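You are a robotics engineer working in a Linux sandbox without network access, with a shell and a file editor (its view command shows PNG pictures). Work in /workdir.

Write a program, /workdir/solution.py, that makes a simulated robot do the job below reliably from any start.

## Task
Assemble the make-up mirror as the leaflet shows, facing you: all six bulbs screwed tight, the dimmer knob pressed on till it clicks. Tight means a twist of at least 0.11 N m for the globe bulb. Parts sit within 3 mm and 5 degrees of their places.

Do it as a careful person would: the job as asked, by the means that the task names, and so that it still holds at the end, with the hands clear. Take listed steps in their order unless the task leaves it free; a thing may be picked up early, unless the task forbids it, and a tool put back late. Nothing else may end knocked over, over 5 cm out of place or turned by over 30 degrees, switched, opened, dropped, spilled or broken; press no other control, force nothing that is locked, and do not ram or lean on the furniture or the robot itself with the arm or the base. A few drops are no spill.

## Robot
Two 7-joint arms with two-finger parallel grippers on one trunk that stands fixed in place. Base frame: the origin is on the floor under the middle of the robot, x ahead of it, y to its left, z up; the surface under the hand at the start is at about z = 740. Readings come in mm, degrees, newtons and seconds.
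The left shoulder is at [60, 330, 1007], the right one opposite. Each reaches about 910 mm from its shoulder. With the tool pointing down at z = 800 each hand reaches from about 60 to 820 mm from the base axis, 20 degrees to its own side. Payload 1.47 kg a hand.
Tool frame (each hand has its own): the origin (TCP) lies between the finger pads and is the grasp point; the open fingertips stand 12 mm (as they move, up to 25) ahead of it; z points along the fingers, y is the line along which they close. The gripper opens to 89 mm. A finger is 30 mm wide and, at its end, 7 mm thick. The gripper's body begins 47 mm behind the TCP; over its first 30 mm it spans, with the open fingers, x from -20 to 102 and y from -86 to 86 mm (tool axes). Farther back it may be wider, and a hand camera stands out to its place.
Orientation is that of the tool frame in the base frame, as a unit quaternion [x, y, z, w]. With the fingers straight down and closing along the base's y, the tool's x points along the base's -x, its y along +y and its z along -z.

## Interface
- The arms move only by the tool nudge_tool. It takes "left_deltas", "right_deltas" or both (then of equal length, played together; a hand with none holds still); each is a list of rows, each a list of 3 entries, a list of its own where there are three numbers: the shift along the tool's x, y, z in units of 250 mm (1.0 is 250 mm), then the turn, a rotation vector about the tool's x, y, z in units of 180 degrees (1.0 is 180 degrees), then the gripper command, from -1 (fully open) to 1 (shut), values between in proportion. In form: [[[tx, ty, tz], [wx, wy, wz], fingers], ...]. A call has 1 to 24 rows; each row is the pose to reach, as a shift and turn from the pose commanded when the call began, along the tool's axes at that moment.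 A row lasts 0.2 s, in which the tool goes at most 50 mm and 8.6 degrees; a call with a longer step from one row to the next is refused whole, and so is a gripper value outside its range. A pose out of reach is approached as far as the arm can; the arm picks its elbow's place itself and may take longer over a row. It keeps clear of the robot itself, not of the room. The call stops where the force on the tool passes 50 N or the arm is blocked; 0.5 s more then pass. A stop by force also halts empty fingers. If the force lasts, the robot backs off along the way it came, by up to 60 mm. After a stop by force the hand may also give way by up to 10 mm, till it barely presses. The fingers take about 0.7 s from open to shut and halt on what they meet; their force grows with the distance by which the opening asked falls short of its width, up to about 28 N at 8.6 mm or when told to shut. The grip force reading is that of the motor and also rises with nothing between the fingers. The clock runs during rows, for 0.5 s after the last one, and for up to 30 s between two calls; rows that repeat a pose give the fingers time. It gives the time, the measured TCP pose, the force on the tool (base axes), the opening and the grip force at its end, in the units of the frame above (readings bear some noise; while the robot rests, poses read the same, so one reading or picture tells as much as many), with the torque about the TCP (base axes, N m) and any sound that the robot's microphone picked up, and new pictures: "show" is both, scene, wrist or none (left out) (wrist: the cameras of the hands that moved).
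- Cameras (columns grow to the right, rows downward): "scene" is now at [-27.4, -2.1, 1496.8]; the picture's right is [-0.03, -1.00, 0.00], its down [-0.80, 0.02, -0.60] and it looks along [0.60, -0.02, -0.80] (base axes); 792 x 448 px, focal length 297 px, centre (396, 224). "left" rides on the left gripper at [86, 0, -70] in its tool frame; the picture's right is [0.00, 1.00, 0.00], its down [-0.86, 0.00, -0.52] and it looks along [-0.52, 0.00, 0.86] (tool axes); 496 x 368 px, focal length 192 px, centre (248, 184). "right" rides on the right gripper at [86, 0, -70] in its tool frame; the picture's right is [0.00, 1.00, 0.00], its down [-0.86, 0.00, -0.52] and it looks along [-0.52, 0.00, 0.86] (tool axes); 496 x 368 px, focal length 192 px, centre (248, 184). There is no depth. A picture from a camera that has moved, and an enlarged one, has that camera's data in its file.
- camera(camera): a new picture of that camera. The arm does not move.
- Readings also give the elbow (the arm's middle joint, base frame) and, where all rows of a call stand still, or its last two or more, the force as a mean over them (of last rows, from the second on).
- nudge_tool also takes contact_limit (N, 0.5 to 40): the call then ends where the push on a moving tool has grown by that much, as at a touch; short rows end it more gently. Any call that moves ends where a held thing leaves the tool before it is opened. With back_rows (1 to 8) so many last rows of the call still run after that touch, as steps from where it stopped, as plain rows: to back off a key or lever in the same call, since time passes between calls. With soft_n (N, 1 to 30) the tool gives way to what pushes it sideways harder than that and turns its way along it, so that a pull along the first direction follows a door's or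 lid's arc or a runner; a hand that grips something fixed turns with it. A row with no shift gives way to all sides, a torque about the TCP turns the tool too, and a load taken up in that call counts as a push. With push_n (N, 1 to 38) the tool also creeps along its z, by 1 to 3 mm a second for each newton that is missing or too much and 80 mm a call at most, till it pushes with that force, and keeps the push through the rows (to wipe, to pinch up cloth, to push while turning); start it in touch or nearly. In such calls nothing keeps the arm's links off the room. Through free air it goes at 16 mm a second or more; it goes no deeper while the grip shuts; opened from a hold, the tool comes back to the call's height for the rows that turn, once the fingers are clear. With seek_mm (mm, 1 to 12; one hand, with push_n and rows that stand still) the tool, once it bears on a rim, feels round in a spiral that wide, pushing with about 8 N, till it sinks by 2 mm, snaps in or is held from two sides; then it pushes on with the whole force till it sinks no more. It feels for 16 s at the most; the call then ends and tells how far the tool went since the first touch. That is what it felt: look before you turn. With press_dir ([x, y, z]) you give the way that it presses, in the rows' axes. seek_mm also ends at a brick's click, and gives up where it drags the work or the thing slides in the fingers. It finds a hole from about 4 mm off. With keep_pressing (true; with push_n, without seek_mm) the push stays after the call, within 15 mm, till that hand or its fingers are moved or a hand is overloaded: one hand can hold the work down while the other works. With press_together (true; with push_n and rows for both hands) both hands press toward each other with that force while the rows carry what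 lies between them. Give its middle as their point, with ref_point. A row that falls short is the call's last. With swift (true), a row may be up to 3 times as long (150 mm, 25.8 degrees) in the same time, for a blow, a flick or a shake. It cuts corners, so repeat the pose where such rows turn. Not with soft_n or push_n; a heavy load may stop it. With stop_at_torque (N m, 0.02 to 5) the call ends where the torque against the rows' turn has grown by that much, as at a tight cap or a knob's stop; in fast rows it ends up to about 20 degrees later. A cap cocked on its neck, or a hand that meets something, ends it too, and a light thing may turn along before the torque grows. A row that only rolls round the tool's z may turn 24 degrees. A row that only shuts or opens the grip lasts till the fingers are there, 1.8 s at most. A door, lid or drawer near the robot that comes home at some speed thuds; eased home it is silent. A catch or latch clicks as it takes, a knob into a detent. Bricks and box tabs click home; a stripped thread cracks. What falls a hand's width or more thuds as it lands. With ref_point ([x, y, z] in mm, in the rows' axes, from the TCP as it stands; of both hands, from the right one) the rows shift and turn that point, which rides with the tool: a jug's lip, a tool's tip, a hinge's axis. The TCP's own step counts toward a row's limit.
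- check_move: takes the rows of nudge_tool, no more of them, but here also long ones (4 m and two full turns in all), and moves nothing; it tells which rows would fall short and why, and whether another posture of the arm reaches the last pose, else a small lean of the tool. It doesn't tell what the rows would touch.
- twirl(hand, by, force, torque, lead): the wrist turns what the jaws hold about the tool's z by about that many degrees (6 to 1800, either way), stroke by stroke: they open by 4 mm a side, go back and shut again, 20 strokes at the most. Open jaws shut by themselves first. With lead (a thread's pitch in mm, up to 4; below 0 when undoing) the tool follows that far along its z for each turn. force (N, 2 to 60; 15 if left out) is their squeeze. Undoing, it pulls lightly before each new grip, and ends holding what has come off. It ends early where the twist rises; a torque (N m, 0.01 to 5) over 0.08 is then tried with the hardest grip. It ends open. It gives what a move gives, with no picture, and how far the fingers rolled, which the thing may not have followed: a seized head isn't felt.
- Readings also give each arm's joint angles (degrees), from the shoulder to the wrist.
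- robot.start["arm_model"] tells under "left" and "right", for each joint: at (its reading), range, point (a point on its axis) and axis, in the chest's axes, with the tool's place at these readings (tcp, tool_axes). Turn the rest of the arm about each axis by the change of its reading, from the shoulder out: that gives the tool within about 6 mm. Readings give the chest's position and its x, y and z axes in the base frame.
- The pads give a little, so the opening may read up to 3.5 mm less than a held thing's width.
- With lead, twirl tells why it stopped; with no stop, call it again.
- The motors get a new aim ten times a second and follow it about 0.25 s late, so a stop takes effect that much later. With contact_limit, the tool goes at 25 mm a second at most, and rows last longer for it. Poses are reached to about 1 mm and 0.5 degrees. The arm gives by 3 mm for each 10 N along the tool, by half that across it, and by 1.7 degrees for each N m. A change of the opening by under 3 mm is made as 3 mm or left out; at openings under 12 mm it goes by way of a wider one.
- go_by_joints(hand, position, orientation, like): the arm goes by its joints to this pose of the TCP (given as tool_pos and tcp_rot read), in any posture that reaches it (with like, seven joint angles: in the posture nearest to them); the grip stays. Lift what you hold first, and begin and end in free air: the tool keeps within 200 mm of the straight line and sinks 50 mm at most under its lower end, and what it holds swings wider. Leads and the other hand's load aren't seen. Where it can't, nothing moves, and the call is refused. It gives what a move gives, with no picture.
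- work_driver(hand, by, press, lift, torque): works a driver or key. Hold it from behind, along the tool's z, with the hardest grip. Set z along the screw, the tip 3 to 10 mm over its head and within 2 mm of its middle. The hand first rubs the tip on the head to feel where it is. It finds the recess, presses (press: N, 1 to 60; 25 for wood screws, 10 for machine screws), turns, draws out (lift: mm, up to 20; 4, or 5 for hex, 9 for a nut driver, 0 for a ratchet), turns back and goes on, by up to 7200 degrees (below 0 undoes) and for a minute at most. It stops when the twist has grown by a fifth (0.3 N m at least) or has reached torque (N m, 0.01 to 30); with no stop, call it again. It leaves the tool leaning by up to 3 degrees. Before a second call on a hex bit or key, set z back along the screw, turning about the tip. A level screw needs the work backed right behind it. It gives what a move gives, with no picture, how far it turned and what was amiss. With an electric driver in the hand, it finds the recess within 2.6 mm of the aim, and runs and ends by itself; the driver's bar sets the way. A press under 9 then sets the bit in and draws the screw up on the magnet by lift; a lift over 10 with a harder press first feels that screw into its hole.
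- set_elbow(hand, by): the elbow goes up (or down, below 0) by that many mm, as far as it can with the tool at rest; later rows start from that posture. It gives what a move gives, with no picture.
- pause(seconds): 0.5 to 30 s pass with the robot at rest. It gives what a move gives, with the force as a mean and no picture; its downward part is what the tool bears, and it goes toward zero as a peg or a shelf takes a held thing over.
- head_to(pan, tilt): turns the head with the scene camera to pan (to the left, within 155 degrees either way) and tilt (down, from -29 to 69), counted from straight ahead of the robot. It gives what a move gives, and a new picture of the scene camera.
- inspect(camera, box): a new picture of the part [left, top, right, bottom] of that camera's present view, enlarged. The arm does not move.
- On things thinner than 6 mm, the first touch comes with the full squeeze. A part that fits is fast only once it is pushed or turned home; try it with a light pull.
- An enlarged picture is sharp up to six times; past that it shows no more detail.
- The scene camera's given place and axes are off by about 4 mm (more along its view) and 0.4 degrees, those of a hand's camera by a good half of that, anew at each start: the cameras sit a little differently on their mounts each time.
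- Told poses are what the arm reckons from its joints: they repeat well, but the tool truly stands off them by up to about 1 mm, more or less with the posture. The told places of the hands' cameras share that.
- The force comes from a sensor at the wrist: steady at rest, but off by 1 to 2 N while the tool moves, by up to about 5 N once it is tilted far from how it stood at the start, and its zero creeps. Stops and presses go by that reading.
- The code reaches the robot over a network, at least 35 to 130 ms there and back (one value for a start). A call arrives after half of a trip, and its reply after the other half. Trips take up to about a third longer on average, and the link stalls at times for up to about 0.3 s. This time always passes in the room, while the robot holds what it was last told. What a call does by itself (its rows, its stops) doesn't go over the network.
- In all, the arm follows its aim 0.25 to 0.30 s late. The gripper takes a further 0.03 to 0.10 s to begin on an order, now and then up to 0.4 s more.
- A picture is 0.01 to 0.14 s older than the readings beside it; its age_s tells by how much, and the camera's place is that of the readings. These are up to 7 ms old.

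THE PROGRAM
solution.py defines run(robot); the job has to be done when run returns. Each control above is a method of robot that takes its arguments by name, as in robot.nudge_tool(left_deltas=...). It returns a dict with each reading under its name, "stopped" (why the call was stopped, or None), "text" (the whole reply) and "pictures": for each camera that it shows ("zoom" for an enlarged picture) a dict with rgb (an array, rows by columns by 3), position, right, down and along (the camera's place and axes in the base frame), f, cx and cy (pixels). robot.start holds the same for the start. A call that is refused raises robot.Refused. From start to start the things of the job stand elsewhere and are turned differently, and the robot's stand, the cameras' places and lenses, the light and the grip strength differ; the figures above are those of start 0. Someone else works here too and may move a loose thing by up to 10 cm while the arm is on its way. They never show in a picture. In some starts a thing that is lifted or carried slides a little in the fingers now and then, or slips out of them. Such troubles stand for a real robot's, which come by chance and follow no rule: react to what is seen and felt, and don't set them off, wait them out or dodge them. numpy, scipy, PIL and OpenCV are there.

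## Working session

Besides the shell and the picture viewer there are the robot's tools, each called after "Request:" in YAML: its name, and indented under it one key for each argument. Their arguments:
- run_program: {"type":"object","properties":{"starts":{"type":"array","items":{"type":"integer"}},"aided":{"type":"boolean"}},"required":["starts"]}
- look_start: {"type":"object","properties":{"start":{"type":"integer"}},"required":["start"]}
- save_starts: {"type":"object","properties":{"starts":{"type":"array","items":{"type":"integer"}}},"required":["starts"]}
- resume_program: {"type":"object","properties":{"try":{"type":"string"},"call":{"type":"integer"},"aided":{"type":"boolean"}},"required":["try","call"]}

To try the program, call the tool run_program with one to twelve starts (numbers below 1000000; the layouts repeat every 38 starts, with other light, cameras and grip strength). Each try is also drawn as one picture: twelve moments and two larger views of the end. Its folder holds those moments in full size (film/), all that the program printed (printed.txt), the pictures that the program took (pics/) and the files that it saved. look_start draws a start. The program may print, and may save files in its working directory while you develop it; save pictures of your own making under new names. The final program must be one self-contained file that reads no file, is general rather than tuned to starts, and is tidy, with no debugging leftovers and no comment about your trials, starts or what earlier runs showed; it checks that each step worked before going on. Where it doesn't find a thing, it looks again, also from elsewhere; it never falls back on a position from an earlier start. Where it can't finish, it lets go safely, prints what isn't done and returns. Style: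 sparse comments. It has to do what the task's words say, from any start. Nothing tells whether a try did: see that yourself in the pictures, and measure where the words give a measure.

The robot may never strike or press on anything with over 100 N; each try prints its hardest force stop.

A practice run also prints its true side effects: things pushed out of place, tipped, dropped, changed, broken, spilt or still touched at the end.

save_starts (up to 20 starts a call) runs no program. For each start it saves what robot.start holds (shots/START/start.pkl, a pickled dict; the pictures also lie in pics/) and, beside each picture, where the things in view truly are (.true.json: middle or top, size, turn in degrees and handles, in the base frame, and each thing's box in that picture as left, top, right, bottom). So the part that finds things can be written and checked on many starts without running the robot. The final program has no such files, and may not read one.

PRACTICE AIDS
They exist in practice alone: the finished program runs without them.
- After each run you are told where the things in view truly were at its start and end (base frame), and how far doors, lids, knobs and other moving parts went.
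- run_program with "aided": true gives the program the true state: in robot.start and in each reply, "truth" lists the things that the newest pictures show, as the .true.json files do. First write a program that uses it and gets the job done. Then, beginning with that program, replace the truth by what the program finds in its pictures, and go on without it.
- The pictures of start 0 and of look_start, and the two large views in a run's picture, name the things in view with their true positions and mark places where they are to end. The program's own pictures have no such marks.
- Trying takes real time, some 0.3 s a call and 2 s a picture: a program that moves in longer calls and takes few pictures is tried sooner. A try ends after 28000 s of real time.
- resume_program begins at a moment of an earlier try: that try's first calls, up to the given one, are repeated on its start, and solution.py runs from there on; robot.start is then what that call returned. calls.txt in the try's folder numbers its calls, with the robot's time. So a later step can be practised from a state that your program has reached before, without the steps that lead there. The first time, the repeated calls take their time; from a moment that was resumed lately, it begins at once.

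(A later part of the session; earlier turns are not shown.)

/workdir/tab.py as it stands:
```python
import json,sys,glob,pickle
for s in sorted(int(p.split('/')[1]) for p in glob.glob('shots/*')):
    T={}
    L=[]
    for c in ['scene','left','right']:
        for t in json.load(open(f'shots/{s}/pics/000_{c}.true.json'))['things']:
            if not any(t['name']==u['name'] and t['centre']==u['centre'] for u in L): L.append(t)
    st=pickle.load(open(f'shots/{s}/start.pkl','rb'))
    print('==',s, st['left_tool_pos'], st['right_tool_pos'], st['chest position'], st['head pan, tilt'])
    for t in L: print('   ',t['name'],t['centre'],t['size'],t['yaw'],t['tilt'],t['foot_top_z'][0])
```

View /workdir/runs/003_start0/pics/005_zoom.png

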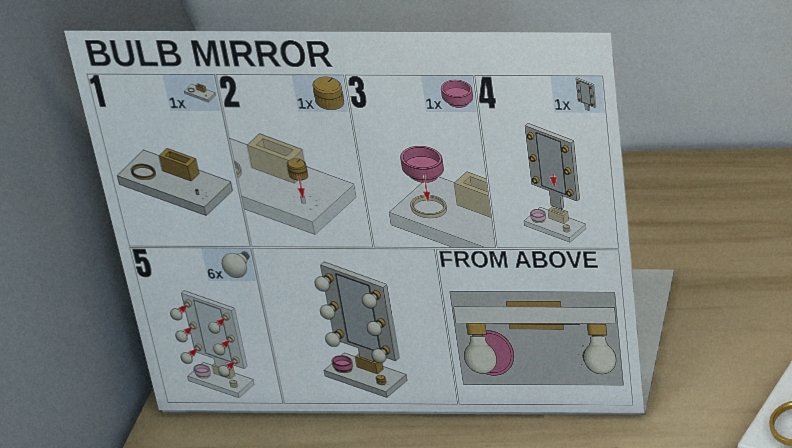

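View /workdir/runs/003_start0/pics/006_zoom.png

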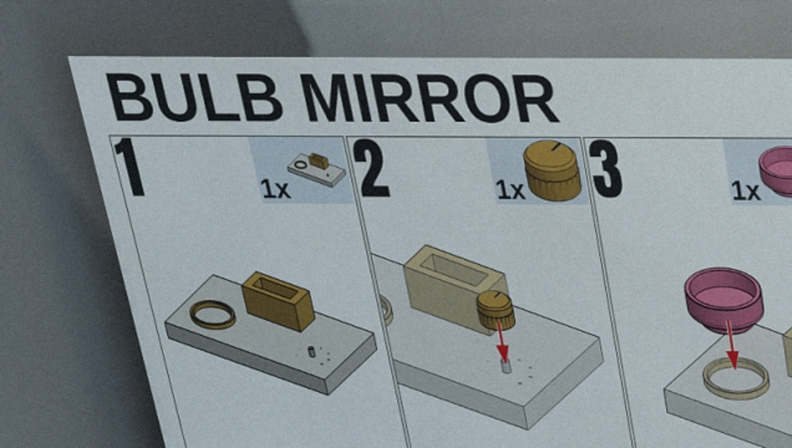

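View /workdir/runs/003_start0/pics/007_zoom.png

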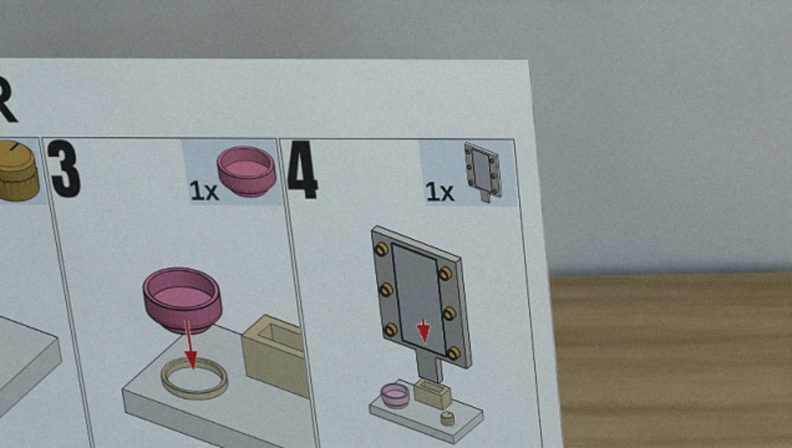

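View /workdir/runs/003_start0/pics/008_zoom.png

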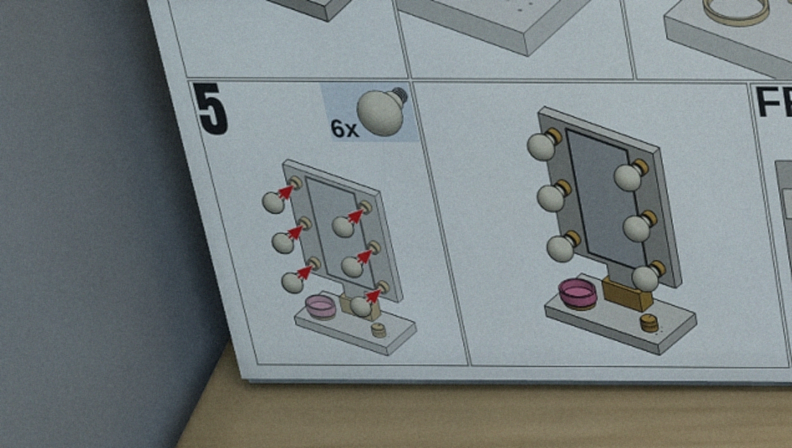

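View /workdir/runs/003_start0/pics/009_zoom.png

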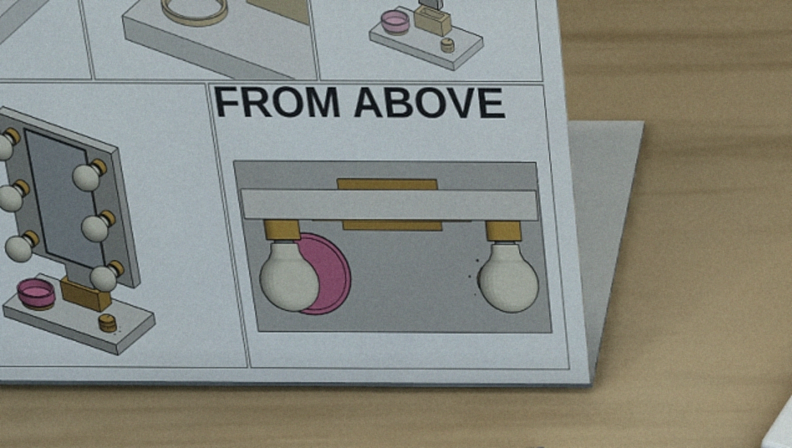

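View /workdir/runs/003_start0/pics/010_zoom.png

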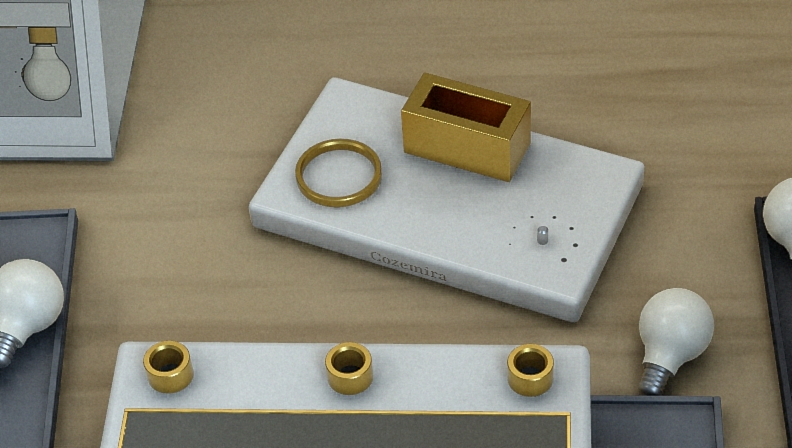

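View /workdir/runs/003_start0/pics/011_zoom.png

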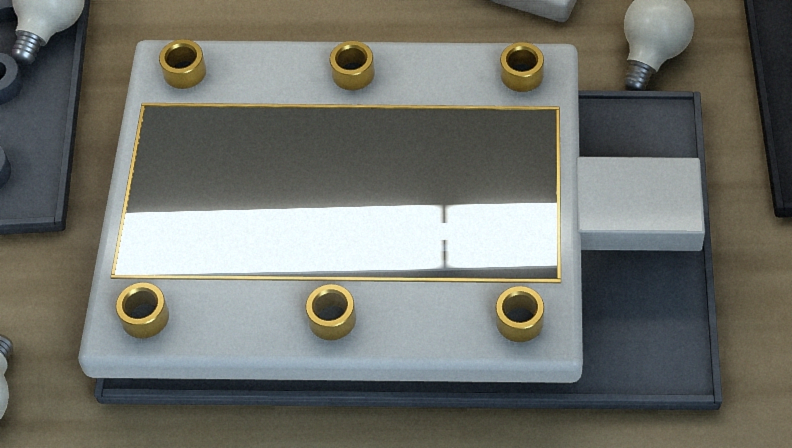

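View /workdir/runs/003_start0/pics/012_zoom.png

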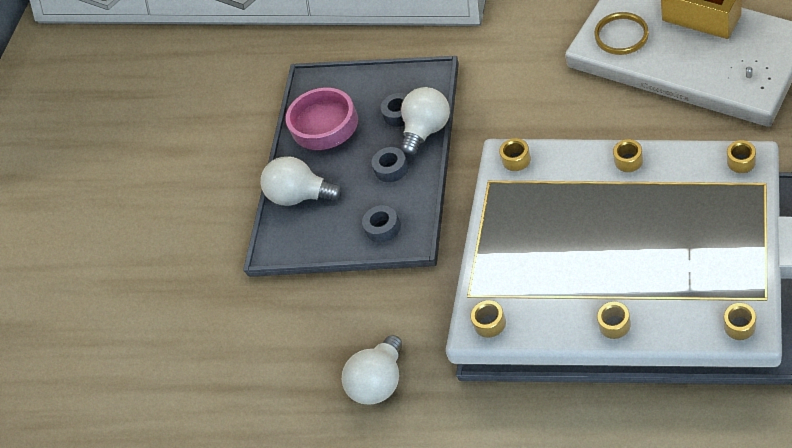

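View /workdir/runs/003_start0/pics/013_zoom.png

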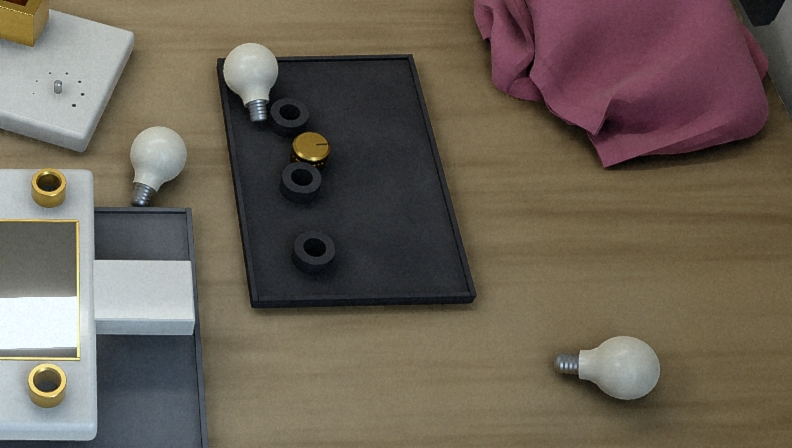

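```bash
cd /workdir; mkdir -p dev v; mv tab.py dev/; cat > dev/sheet.py <<'E'
import sys
from PIL import Image, ImageDraw
out=sys.argv[1]; cols=int(sys.argv[2]); sc=float(sys.argv[3]); fs=sys.argv[4:]
ims=[Image.open(f).convert('RGB') for f in fs]
w=int(max(i.width for i in ims)*sc); h=int(max(i.height for i in ims)*sc)
S=Image.new('RGB',(w*cols,h*((len(ims)+cols-1)//cols)))
for k,i in enumerate(ims):
    i=i.resize((int(i.width*sc),int(i.height*sc)),Image.LANCZOS)
    ImageDraw.Draw(i).text((3,3),'/'.join(fs[k].split('/')[-3:]),fill=(255,255,0))
    S.paste(i,((k%cols)*w,(k//cols)*h))
S.save(out)
E
python3 - <<'E'
import pickle
from PIL import Image
import os
os.makedirs('v/s',exist_ok=True)
for s in range(20):
    st=pickle.load(open(f'shots/{s}/start.pkl','rb'))
    for c in st['pictures']: Image.fromarray(st['pictures'][c]['rgb']).save(f'v/s/{s}_{c}.png')
    print(s,[ (c,p['f']) for c,p in st['pictures'].items()], st['pictures']['scene']['position'], st['left_joint angles'], st['right_joint angles'])
E
python3 dev/sheet.py v/a.png 2 1 v/s/{2,3,4,5,6,7}_scene.png; python3 dev/sheet.py v/b.png 2 1 v/s/{8,9,10,11,12,13}_scene.png; python3 dev/sheet.py v/c.png 2 1 v/s/{14,15,16,17,18,19}_scene.png
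sed -i "s/t\['size'\],t\['yaw'\],t\['tilt'\],t\['foot_top_z'\]\[0\]/t.get('yaw'),t.get('tilt'),'' if 'size' in t else t/" dev/tab.py; python3 dev/tab.py | sed -n '140,400p'; python3 -c "
import numpy, scipy, cv2, PIL; print(numpy.__version__, scipy.__version__, cv2.__version__, PIL.__version__)"
```

```text
0 [('scene', 296.9), ('right', 191.9), ('left', 191.9)] [ -27.4   -2.1 1496.8] [76.4, -23.5, -63.0, 118.9, -21.8, 73.4, -157.9] [54.8, -9.6, -25.2, 115.4, -4.2, 73.4, -148.8]
1 [('scene', 272.7), ('right', 191.9), ('left', 191.9)] [ -28.7   -4.8 1495.3] [52.4, -9.5, -22.8, 114.7, -3.8, 74.1, -149.1] [83.1, -27.4, -48.5, 117.3, -20.4, 82.2, -139.2]
2 [('scene', 340.7), ('right', 191.9), ('left', 191.9)] [ -29.     3.  1494.9] [81.9, -49.3, -43.7, 123.2, -31.9, 95.8, -133.6] [28.4, 0.5, 5.5, 109.9, 0.0, 69.7, -146.2]
3 [('scene', 365.6), ('right', 191.9), ('left', 191.9)] [ -30.    -2.5 1493.7] [27.1, -3.9, 3.1, 118.1, 0.3, 65.9, -150.0] [58.4, -28.1, -21.4, 121.9, -9.9, 84.5, -139.7]
4 [('scene', 274.3), ('right', 191.9), ('left', 191.9)] [ -26.4   -2.3 1498.1] [29.9, -25.7, -19.7, 131.4, -8.7, 73.2, -165.3] [83.6, -16.9, -52.5, 123.8, -14.5, 67.4, -142.0]
5 [('scene', 312.1), ('right', 191.9), ('left', 191.9)] [ -30.1   -3.5 1492.5] [-58.7, -25.1, 47.5, 126.8, 19.2, 71.7, 159.7] [34.6, -6.7, -5.1, 110.2, -0.6, 76.4, -150.3]
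6 [('scene', 292.4), ('right', 191.9), ('left', 191.9)] [ -31.6    8.3 1492.3] [-89.7, -26.9, 67.6, 122.0, 26.4, 71.0, 146.4] [30.0, 0.1, 3.8, 104.4, -0.1, 75.5, -146.1]
7 [('scene', 292.6), ('right', 191.9), ('left', 191.9)] [ -28.5    3.2 1495.5] [69.3, -30.8, -38.8, 119.1, -18.6, 86.1, -144.2] [39.7, -12.1, -1.0, 111.3, -0.2, 80.8, -141.3]
8 [('scene', 314.2), ('right', 191.9), ('left', 191.9)] [ -31.4    8.3 1492.7] [39.0, -32.2, -20.0, 124.2, -10.5, 86.5, -157.4] [27.2, 4.0, 9.1, 107.5, -0.7, 68.6, -143.6]
9 [('scene', 268.2), ('right', 191.9), ('left', 191.9)] [-2.730e+01 -5.000e-01  1.497e+03] [61.4, -25.3, -22.9, 119.4, -9.6, 84.2, -138.7] [81.4, -30.5, -47.5, 119.9, -22.2, 82.4, -138.8]
10 [('scene', 340.2), ('right', 191.9), ('left', 191.9)] [-3.1700e+01 -4.0000e-01  1.4917e+03] [-49.4, -29.2, 35.0, 125.3, 16.5, 79.8, 159.0] [36.9, -7.9, 4.0, 105.7, 0.6, 82.1, -139.2]
11 [('scene', 269.8), ('right', 191.9), ('left', 191.9)] [ -22.2   -5.  1503.5] [-26.5, 8.1, -14.7, 87.6, 2.0, 84.6, 138.7] [-29.5, -15.8, -14.2, 115.5, -4.0, 79.9, 137.4]
12 [('scene', 341.1), ('right', 191.9), ('left', 191.9)] [ -24.6   -6.8 1501. ] [37.4, -22.7, -15.8, 124.0, -6.2, 78.0, -156.0] [83.3, -19.7, -50.4, 118.7, -15.6, 74.7, -141.3]
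13 [('scene', 314.3), ('right', 191.9), ('left', 191.9)] [ -27.7  -10.1 1497.3] [36.6, -25.0, -16.5, 126.6, -7.1, 77.7, -156.7] [81.1, -30.4, -46.5, 117.8, -21.9, 84.5, -139.0]
14 [('scene', 270.4), ('right', 191.9), ('left', 191.9)] [ -37.3  -33.2 1494.5] [38.8, -17.9, -15.3, 124.0, -4.8, 73.4, -154.3] [79.3, -34.5, -46.9, 124.4, -24.8, 81.5, -138.1]
15 [('scene', 297.9), ('right', 191.9), ('left', 191.9)] [ -27.9    6.5 1496.6] [82.9, -42.1, -46.1, 121.4, -29.0, 90.5, -135.1] [36.9, -11.9, 1.5, 109.3, 0.3, 82.6, -141.5]
16 [('scene', 295.0), ('right', 191.9), ('left', 191.9)] [ -26.5  -27.  1504.8] [79.1, -24.0, -53.5, 124.5, -20.4, 71.5, -145.4] [-70.1, 23.5, 95.0, 112.0, -24.7, 71.8, -146.4]
17 [('scene', 346.3), ('right', 191.9), ('left', 191.9)] [ -31.4   -2.9 1492. ] [38.4, -19.6, -15.3, 121.8, -5.1, 77.2, -154.9] [58.8, -24.6, -20.8, 118.2, -8.5, 85.0, -139.5]
18 [('scene', 303.4), ('right', 191.9), ('left', 191.9)] [ -27.8    8.3 1496.8] [81.2, -47.9, -45.2, 125.8, -31.9, 91.8, -133.9] [43.6, -13.5, -5.1, 110.8, -1.2, 82.7, -141.2]
19 [('scene', 320.0), ('right', 191.9), ('left', 191.9)] [-3.1600e+01  9.0000e-01  1.4919e+03] [70.3, -46.6, -37.9, 123.5, -26.7, 95.7, -140.6] [28.1, 8.5, 12.1, 85.8, -1.8, 85.8, -139.8]
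    globe bulb [628.0, -455.0, 765.0] -43.0 74 
    globe bulb [482.0, -416.0, 764.0] 73.0 69 
    frame rest [462.0, -118.0, 756.0] -83.0 0 
    grey bulb board [551.0, 176.0, 750.0] -96.0 0 
    black bulb board [548.0, -396.0, 750.0] -91.0 0 
== 10 [420.0, 362.5, 1049.2] [389.5, -41.1, 1087.7] [-0.1, -0.0, 1006.9] [-0.3, 57.3]
    mirror foot [579.0, 28.0, 767.0] -156.0 0 
    mirror frame [322.0, 39.0, 789.0] 4.0 0 
    ring dish [384.0, 381.0, 761.0] -113.0 0 
    dimmer knob [484.0, -201.0, 757.0] -152.0 0 
    globe bulb [472.0, 372.0, 764.0] 107.0 69 
    globe bulb [467.0, 282.0, 768.0] 42.0 90 
    globe bulb [560.0, 349.0, 764.0] 37.0 70 
    globe bulb [400.0, -220.0, 765.0] 11.0 73 
    globe bulb [476.0, -274.0, 764.0] 9.0 69 
    globe bulb [411.0, -318.0, 764.0] -20.0 69 
    grey bulb board [455.0, 332.0, 750.0] -94.0 0 
    frame rest [322.0, 35.0, 756.0] -86.0 0 
    bulb mirror leaflet [729.0, 370.0, 873.0] -92.0 0 
    black bulb board [441.0, -267.0, 750.0] -78.0 0 
== 11 [456.4, 660.7, 1088.4] [337.5, -618.4, 1071.4] [0.1, -0.1, 1006.8] [-3.6, 48.0]
    mirror foot [778.0, -124.0, 767.0] 3.0 0 
    mirror frame [553.0, -131.0, 789.0] 1.0 0 
    ring dish [673.0, 203.0, 761.0] -161.0 0 
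    dimmer knob [663.0, -442.0, 757.0] 86.0 0 
    globe bulb [604.0, 89.0, 765.0] 50.0 74 
    globe bulb [686.0, 92.0, 767.0] -42.0 85 
    globe bulb [586.0, 181.0, 764.0] 45.0 69 
    globe bulb [751.0, -458.0, 764.0] 33.0 71 
    globe bulb [610.0, -422.0, 764.0] 22.0 69 
    globe bulb [667.0, -250.0, 756.0] -46.0 69 
    right wardrobe door [643.0, 992.0, 1129.0] None None {'name': 'right wardrobe door', 'centre': [643.0, 992.0, 1129.0], 'handles': [[594.0, 595.0, 1050.0]], 'moves': 'slides', 'axis': [0.0, 1.0, 0.0], 'now': 0.0, 'shut_open': [0.0, 735.0], 'box': [0, 0, 284, 325]}
== 12 [409.4, 215.8, 1054.2] [437.7, -150.7, 1029.1] [0.1, -0.1, 1006.9] [-5.0, 50.2]
    mirror foot [736.0, -102.0, 767.0] -92.0 0 
    mirror frame [526.0, -103.0, 789.0] -3.0 0 
    ring dish [686.0, 197.0, 761.0] -93.0 0 
    dimmer knob [602.0, -380.0, 757.0] -87.0 0 
    globe bulb [534.0, 170.0, 760.0] -129.0 92 
    globe bulb [766.0, 220.0, 764.0] -12.0 68 
    globe bulb [678.0, 116.0, 764.0] 28.0 70 
    globe bulb [762.0, -434.0, 764.0] -11.0 68 
    globe bulb [690.0, -235.0, 756.0] -56.0 69 
    globe bulb [614.0, -427.0, 764.0] 170.0 69 
    frame rest [525.0, -107.0, 756.0] -93.0 0 
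    grey bulb board [655.0, 169.0, 750.0] -93.0 0 
    black bulb board [649.0, -398.0, 750.0] -84.0 0 
== 13 [402.2, 229.7, 1048.7] [419.4, -195.5, 1071.0] [0.0, 0.0, 1006.9] [-7.8, 52.9]
    mirror foot [697.0, -100.0, 767.0] -8.0 0 
    mirror frame [437.0, -56.0, 789.0] -1.0 0 
    ring dish [604.0, 277.0, 763.0] 19.0 5 
    dimmer knob [463.0, -399.0, 757.0] 143.0 0 
    globe bulb [686.0, 274.0, 756.0] 26.0 69 
    globe bulb [522.0, 282.0, 764.0] -29.0 69 
    globe bulb [503.0, 185.0, 764.0] -94.0 69 
    globe bulb [455.0, -252.0, 759.0] 113.0 88 
    globe bulb [642.0, -369.0, 764.0] 21.0 69 
    globe bulb [560.0, -364.0, 764.0] 95.0 69 
    grey bulb board [547.0, 236.0, 750.0] -106.0 0 
    frame rest [437.0, -60.0, 756.0] -91.0 0 
    black bulb board [542.0, -333.0, 750.0] -83.0 0 
== 14 [422.7, 188.6, 1030.5] [411.5, -211.7, 1041.4] [0.0, 0.0, 1006.8] [-27.1, 55.1]
    mirror foot [692.0, -83.0, 767.0] -169.0 0 
    mirror frame [437.0, -79.0, 789.0] 1.0 0 
    ring dish [637.0, 256.0, 761.0] 91.0 0 
    dimmer knob [588.0, -393.0, 757.0] -60.0 0 
    globe bulb [383.0, 87.0, 756.0] 81.0 69 
    globe bulb [489.0, 253.0, 764.0] 58.0 69 
    globe bulb [661.0, 155.0, 764.0] -72.0 70 
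    globe bulb [453.0, -303.0, 769.0] -78.0 87 
    globe bulb [430.0, -429.0, 766.0] -42.0 123 
    globe bulb [636.0, -295.0, 767.0] -27.0 88 
    grey bulb board [555.0, 205.0, 750.0] -90.0 0 
    frame rest [437.0, -83.0, 756.0] -89.0 0 
    black bulb board [555.0, -335.0, 750.0] -90.0 0 
== 15 [399.4, 234.4, 1073.3] [385.4, -69.6, 1090.4] [0.2, 0.0, 1007.0] [5.0, 53.4]
    mirror foot [682.0, 60.0, 767.0] -9.0 0 
    mirror frame [431.0, 35.0, 789.0] -6.0 0 
    ring dish [585.0, 335.0, 761.0] -90.0 0 
    dimmer knob [497.0, -278.0, 757.0] 122.0 0 
    globe bulb [580.0, 159.0, 756.0] 12.0 69 
    globe bulb [660.0, 362.0, 767.0] 68.0 88 
    globe bulb [500.0, 334.0, 764.0] -73.0 69 
    globe bulb [512.0, -198.0, 765.0] -57.0 76 
    globe bulb [616.0, -282.0, 764.0] 126.0 69 
    globe bulb [593.0, -64.0, 756.0] 180.0 69 
    frame rest [430.0, 31.0, 756.0] -96.0 0 
    grey bulb board [555.0, 305.0, 750.0] -90.0 0 
    black bulb board [557.0, -253.0, 750.0] -91.0 0 
== 16 [448.1, 208.4, 1000.4] [518.4, -210.7, 991.2] [0.2, 0.0, 1007.1] [-19.7, 47.4]
    mirror foot [691.0, -126.0, 767.0] -7.0 0 
    mirror frame [406.0, -109.0, 789.0] 1.0 0 
    ring dish [565.0, 202.0, 761.0] 116.0 0 
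    dimmer knob [569.0, -402.0, 757.0] 6.0 0 
    globe bulb [537.0, 100.0, 767.0] 93.0 88 
    globe bulb [414.0, 175.0, 756.0] -163.0 70 
    globe bulb [679.0, 64.0, 766.0] 134.0 123 
    globe bulb [480.0, -316.0, 764.0] 18.0 70 
    globe bulb [675.0, -363.0, 761.0] -55.0 92 
    globe bulb [637.0, -430.0, 765.0] 24.0 72 
    grey bulb board [555.0, 155.0, 750.0] -90.0 0 
    frame rest [406.0, -113.0, 756.0] -89.0 0 
    black bulb board [555.0, -385.0, 750.0] -90.0 0 
== 17 [418.5, 197.0, 1052.8] [366.0, -139.2, 1093.8] [0.0, 0.0, 1007.0] [-2.4, 57.1]
    mirror foot [572.0, -136.0, 767.0] -25.0 0 
    mirror frame [335.0, -65.0, 789.0] -2.0 0 
    ring dish [509.0, 246.0, 761.0] 115.0 0 
    dimmer knob [434.0, -394.0, 757.0] 7.0 0 
    globe bulb [434.0, 244.0, 764.0] -95.0 69 
    globe bulb [440.0, 175.0, 778.0] -90.0 0 
    globe bulb [624.0, 230.0, 759.0] -123.0 88 
    globe bulb [380.0, -362.0, 764.0] 60.0 70 
    globe bulb [406.0, -314.0, 764.0] 49.0 69 
    globe bulb [543.0, -326.0, 764.0] 19.0 69 
    grey bulb board [455.0, 205.0, 750.0] -90.0 0 
    frame rest [335.0, -69.0, 756.0] -92.0 0 
    black bulb board [453.0, -341.0, 750.0] -97.0 0 
    bulb mirror leaflet [795.0, 229.0, 873.0] -102.0 0 
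== 18 [386.1, 254.5, 1061.3] [383.3, -80.2, 1090.8] [0.0, -0.0, 1007.0] [6.3, 53.2]
    mirror foot [633.0, 33.0, 767.0] -89.0 0 
    mirror frame [431.0, 28.0, 789.0] 5.0 0 
    ring dish [636.0, 353.0, 761.0] -20.0 0 
    dimmer knob [682.0, -252.0, 749.0] -62.0 0 
    globe bulb [493.0, 265.0, 764.0] 117.0 69 
    globe bulb [719.0, 223.0, 756.0] -50.0 69 
    globe bulb [607.0, 253.0, 764.0] 22.0 69 
    globe bulb [389.0, -180.0, 759.0] -55.0 88 
    globe bulb [733.0, -88.0, 756.0] -112.0 69 
    globe bulb [579.0, -268.0, 764.0] -172.0 69 
    grey bulb board [552.0, 311.0, 750.0] -93.0 0 
    frame rest [431.0, 24.0, 756.0] -85.0 0 
    black bulb board [555.0, -235.0, 750.0] -90.0 0 
== 19 [367.6, 281.6, 1094.8] [462.7, -3.9, 1094.8] [0.1, 0.1, 1007.0] [0.7, 57.2]
    mirror foot [577.0, 117.0, 767.0] -90.0 0 
    mirror frame [370.0, 42.0, 789.0] 1.0 0 
    ring dish [494.0, 367.0, 761.0] -151.0 0 
    dimmer knob [590.0, -182.0, 757.0] 82.0 0 
    globe bulb [369.0, 315.0, 760.0] 138.0 92 
    globe bulb [641.0, 261.0, 759.0] -20.0 88 
    globe bulb [556.0, 313.0, 764.0] 180.0 69 
    globe bulb [425.0, -178.0, 765.0] -166.0 73 
    globe bulb [521.0, -176.0, 767.0] -75.0 88 
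    globe bulb [436.0, -260.0, 764.0] 97.0 69 
    frame rest [371.0, 38.0, 756.0] -89.0 0 
    grey bulb board [491.0, 325.0, 750.0] -96.0 0 
    black bulb board [507.0, -231.0, 750.0] -83.0 0 
2.3.5 1.16.1 4.12.0 12.3.0
```

View /workdir/v/a.png

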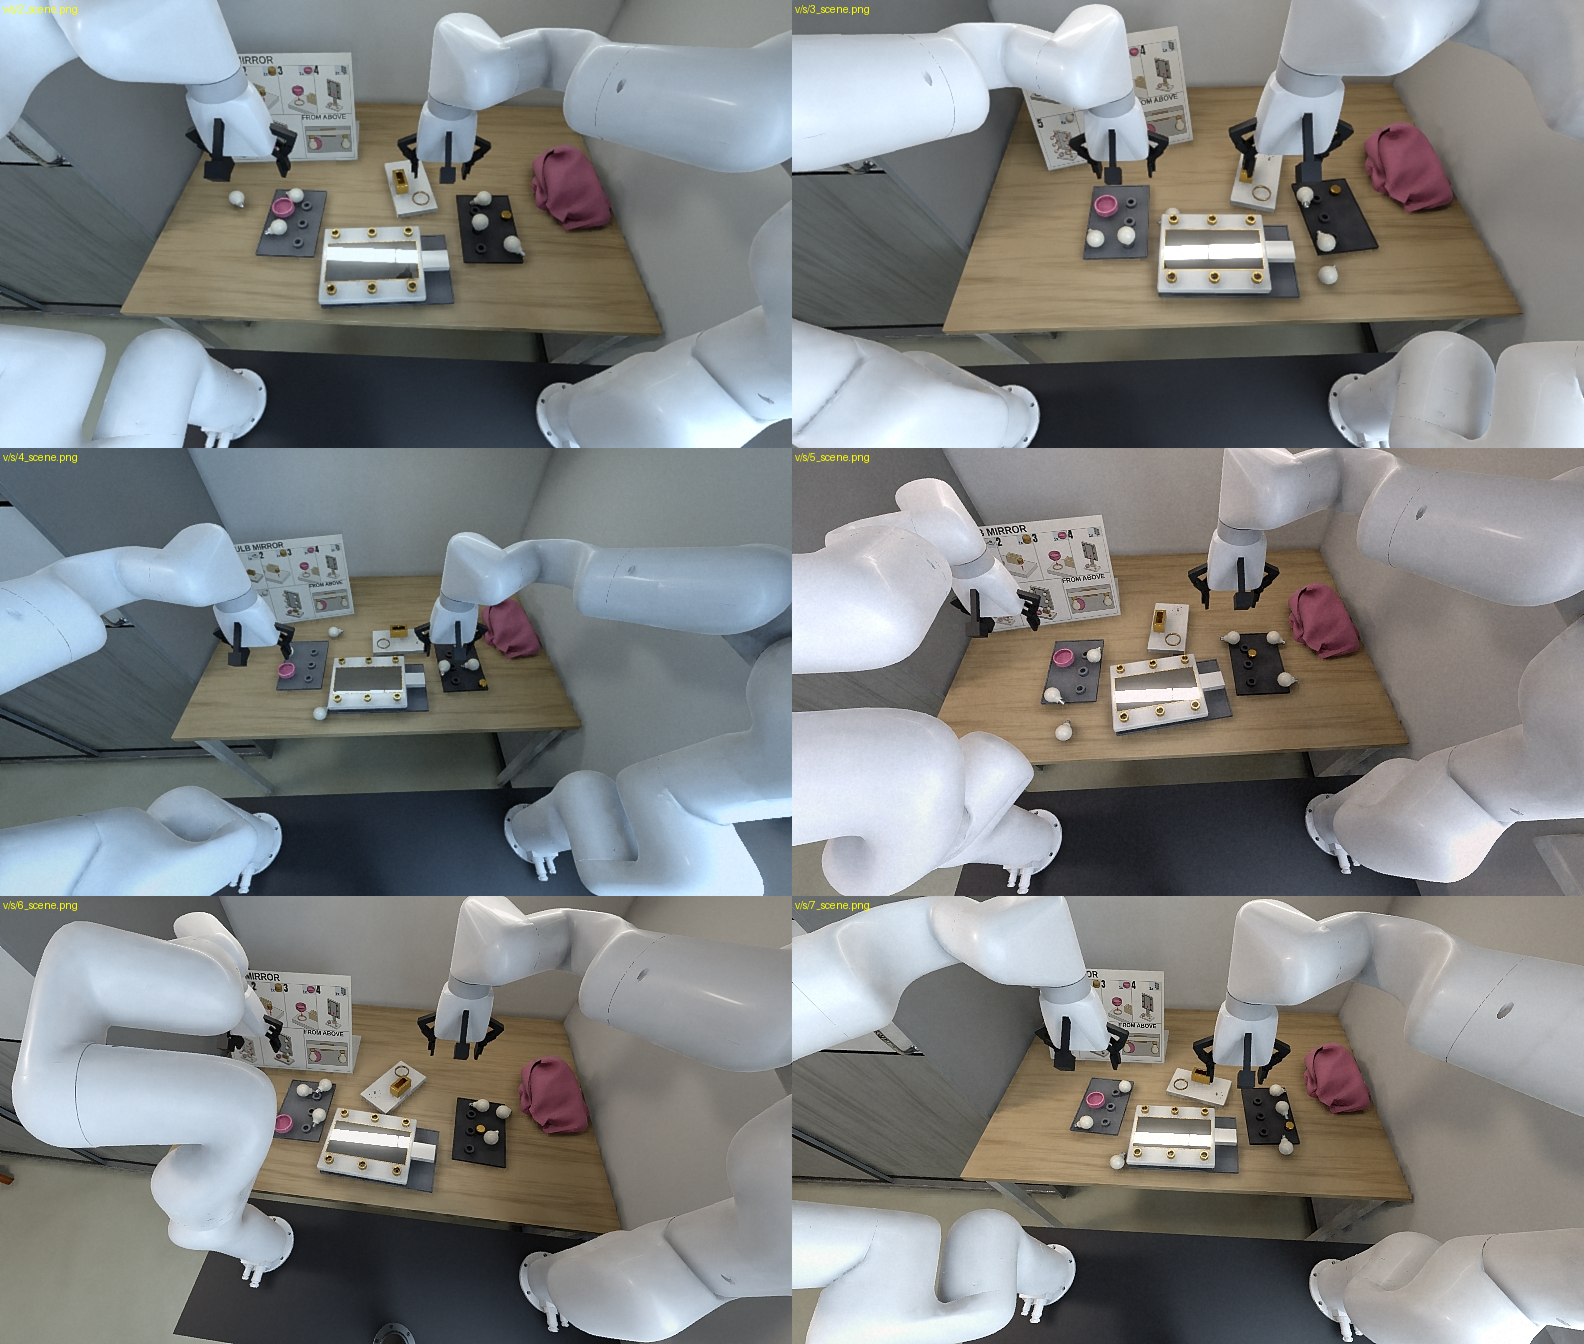

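View /workdir/v/b.png

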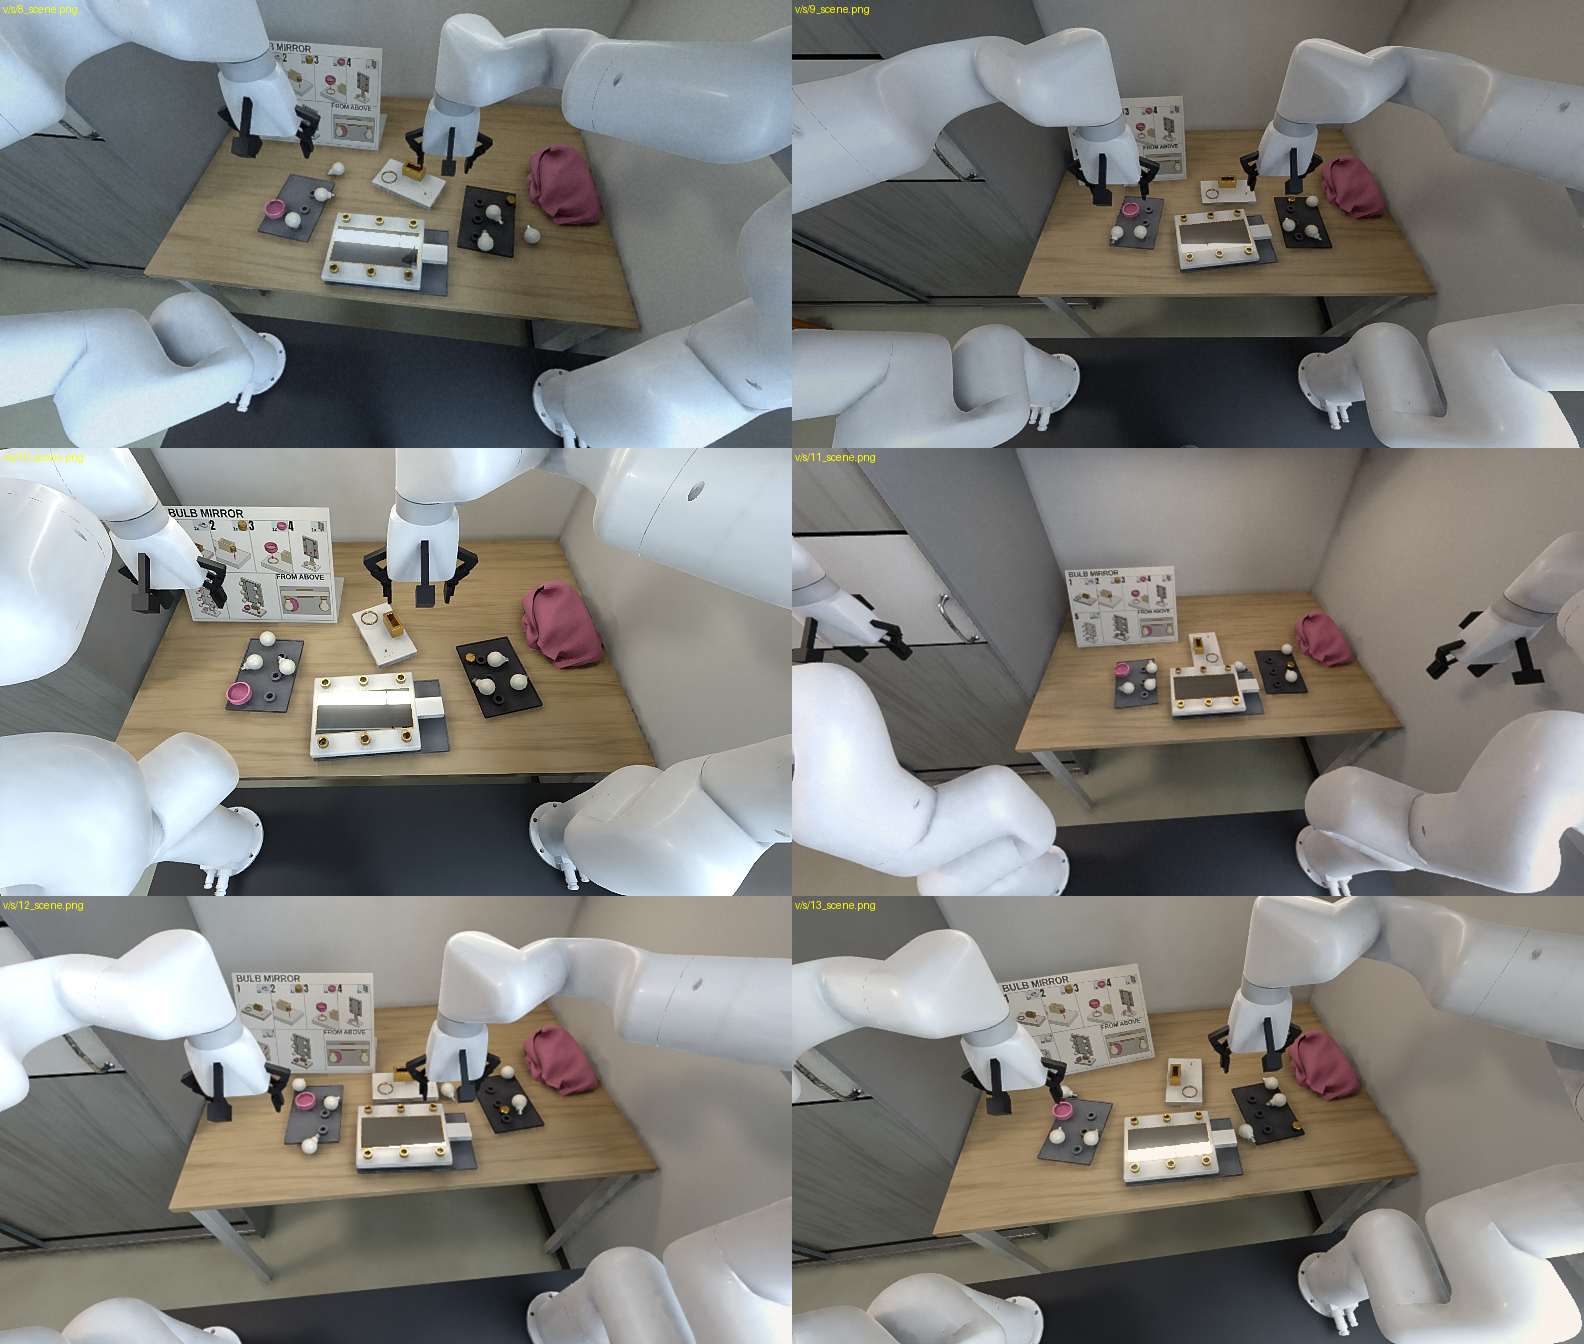

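View /workdir/v/c.png

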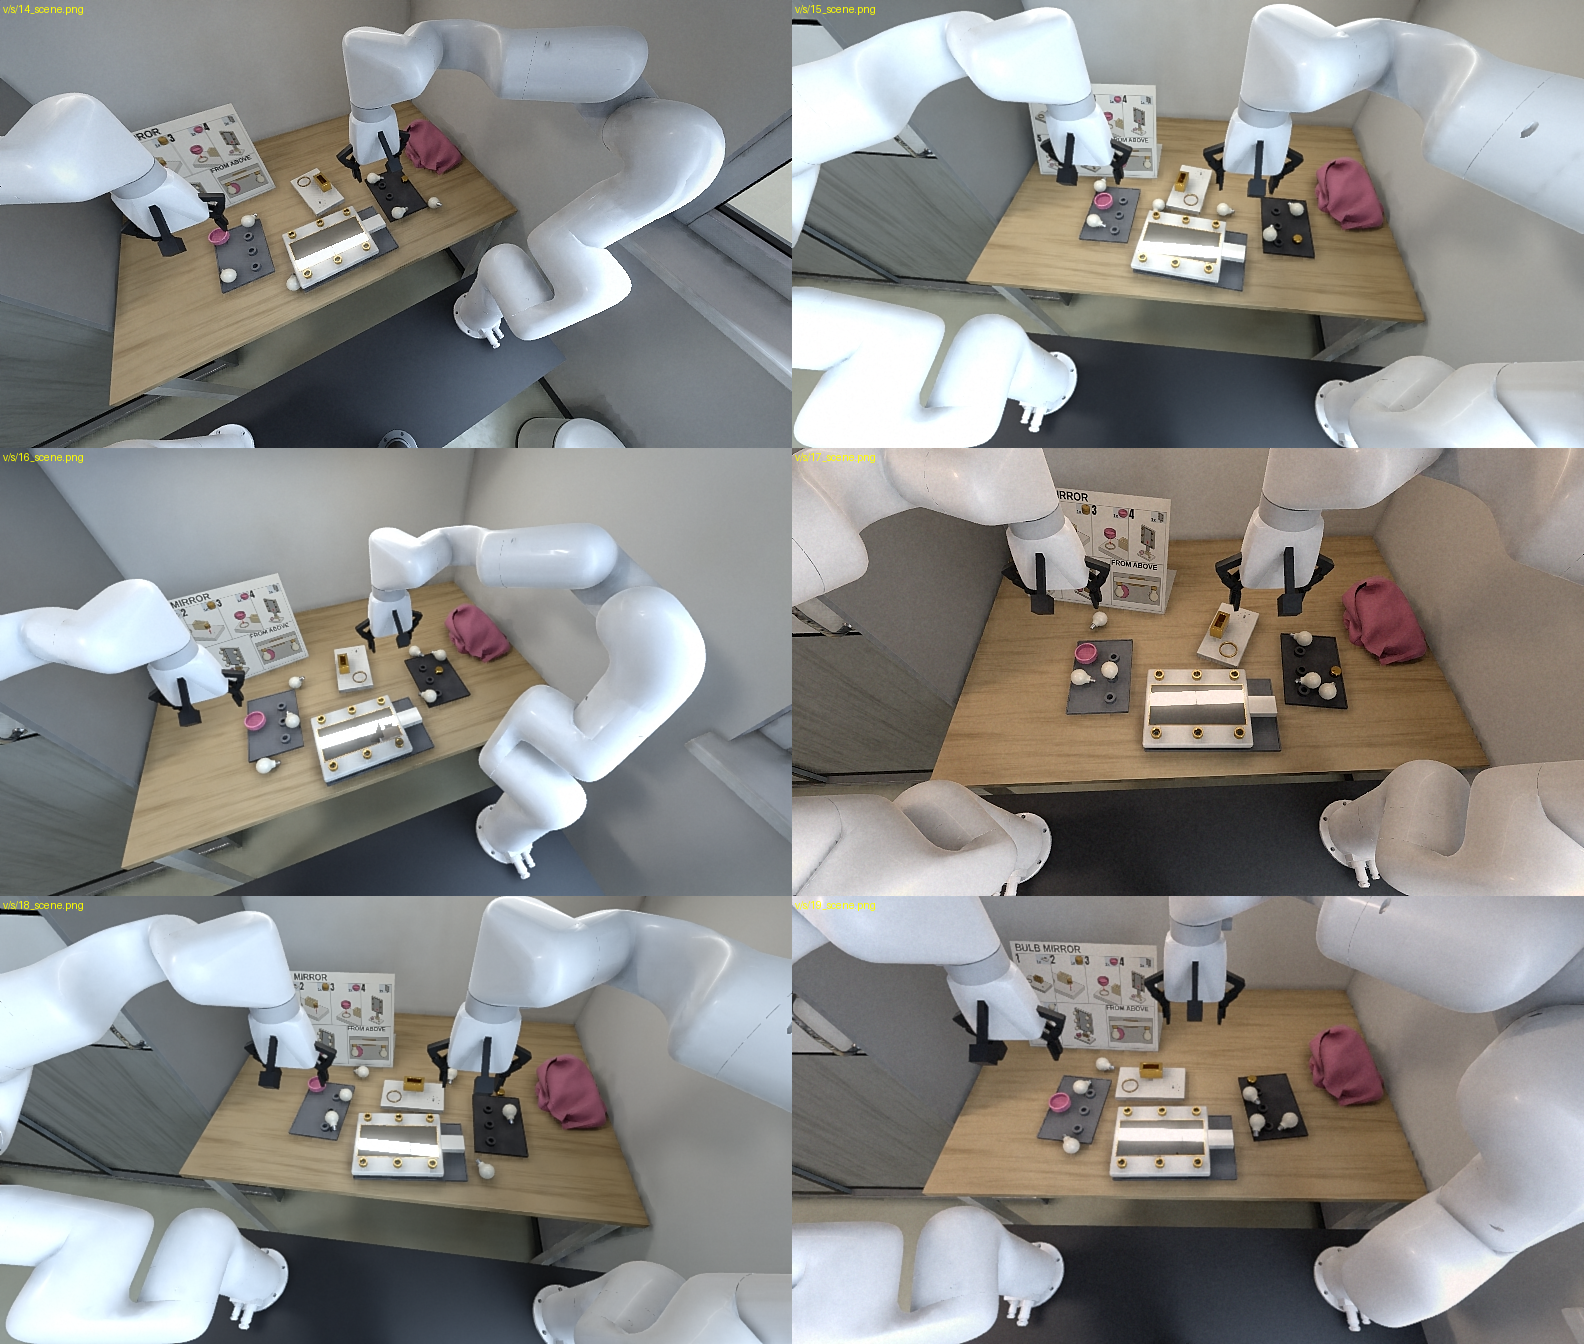

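```bash
cd /workdir; cat > dev/top.py <<'E'
import pickle,sys,numpy as np,cv2
from PIL import Image
def top(p,z=740,x0=100,x1=1200,y0=-900,y1=800,mm=2.5):
    X,Y=np.meshgrid(np.arange(x1,x0,-mm),np.arange(y1,y0,-mm),indexing='ij')
    P=np.stack([X,Y,np.full_like(X,z)],-1)-p['position']
    d=P@p['along']; u=p['cx']+p['f']*(P@p['right'])/d; v=p['cy']+p['f']*(P@p['down'])/d
    im=cv2.remap(p['rgb'],(u-.5).astype('f4'),(v-.5).astype('f4'),cv2.INTER_LINEAR)
    for x in range(200,x1,100):
        r=int((x1-x)/mm); im[r,::4]=(255,255,0); cv2.putText(im,str(x),(0,r),0,.35,(0,255,255))
    for y in range(y0+100,y1,100):
        c=int((y1-y)/mm); im[::4,c]=(255,255,0); cv2.putText(im,str(y),(c-10,10),0,.35,(0,255,255))
    return im
if __name__=='__main__':
    for s in sys.argv[1:]:
        st=pickle.load(open(f'shots/{s}/start.pkl','rb'))
        Image.fromarray(top(st['pictures']['scene'])).save(f'v/s/top{s}.png')
E
python3 dev/top.py 0 1 6 10 11 12 17 19; python3 dev/sheet.py v/a.png 2 1 v/s/top{0,1,6,10,11,12,17,19}.png
```

```text
(no output)
```

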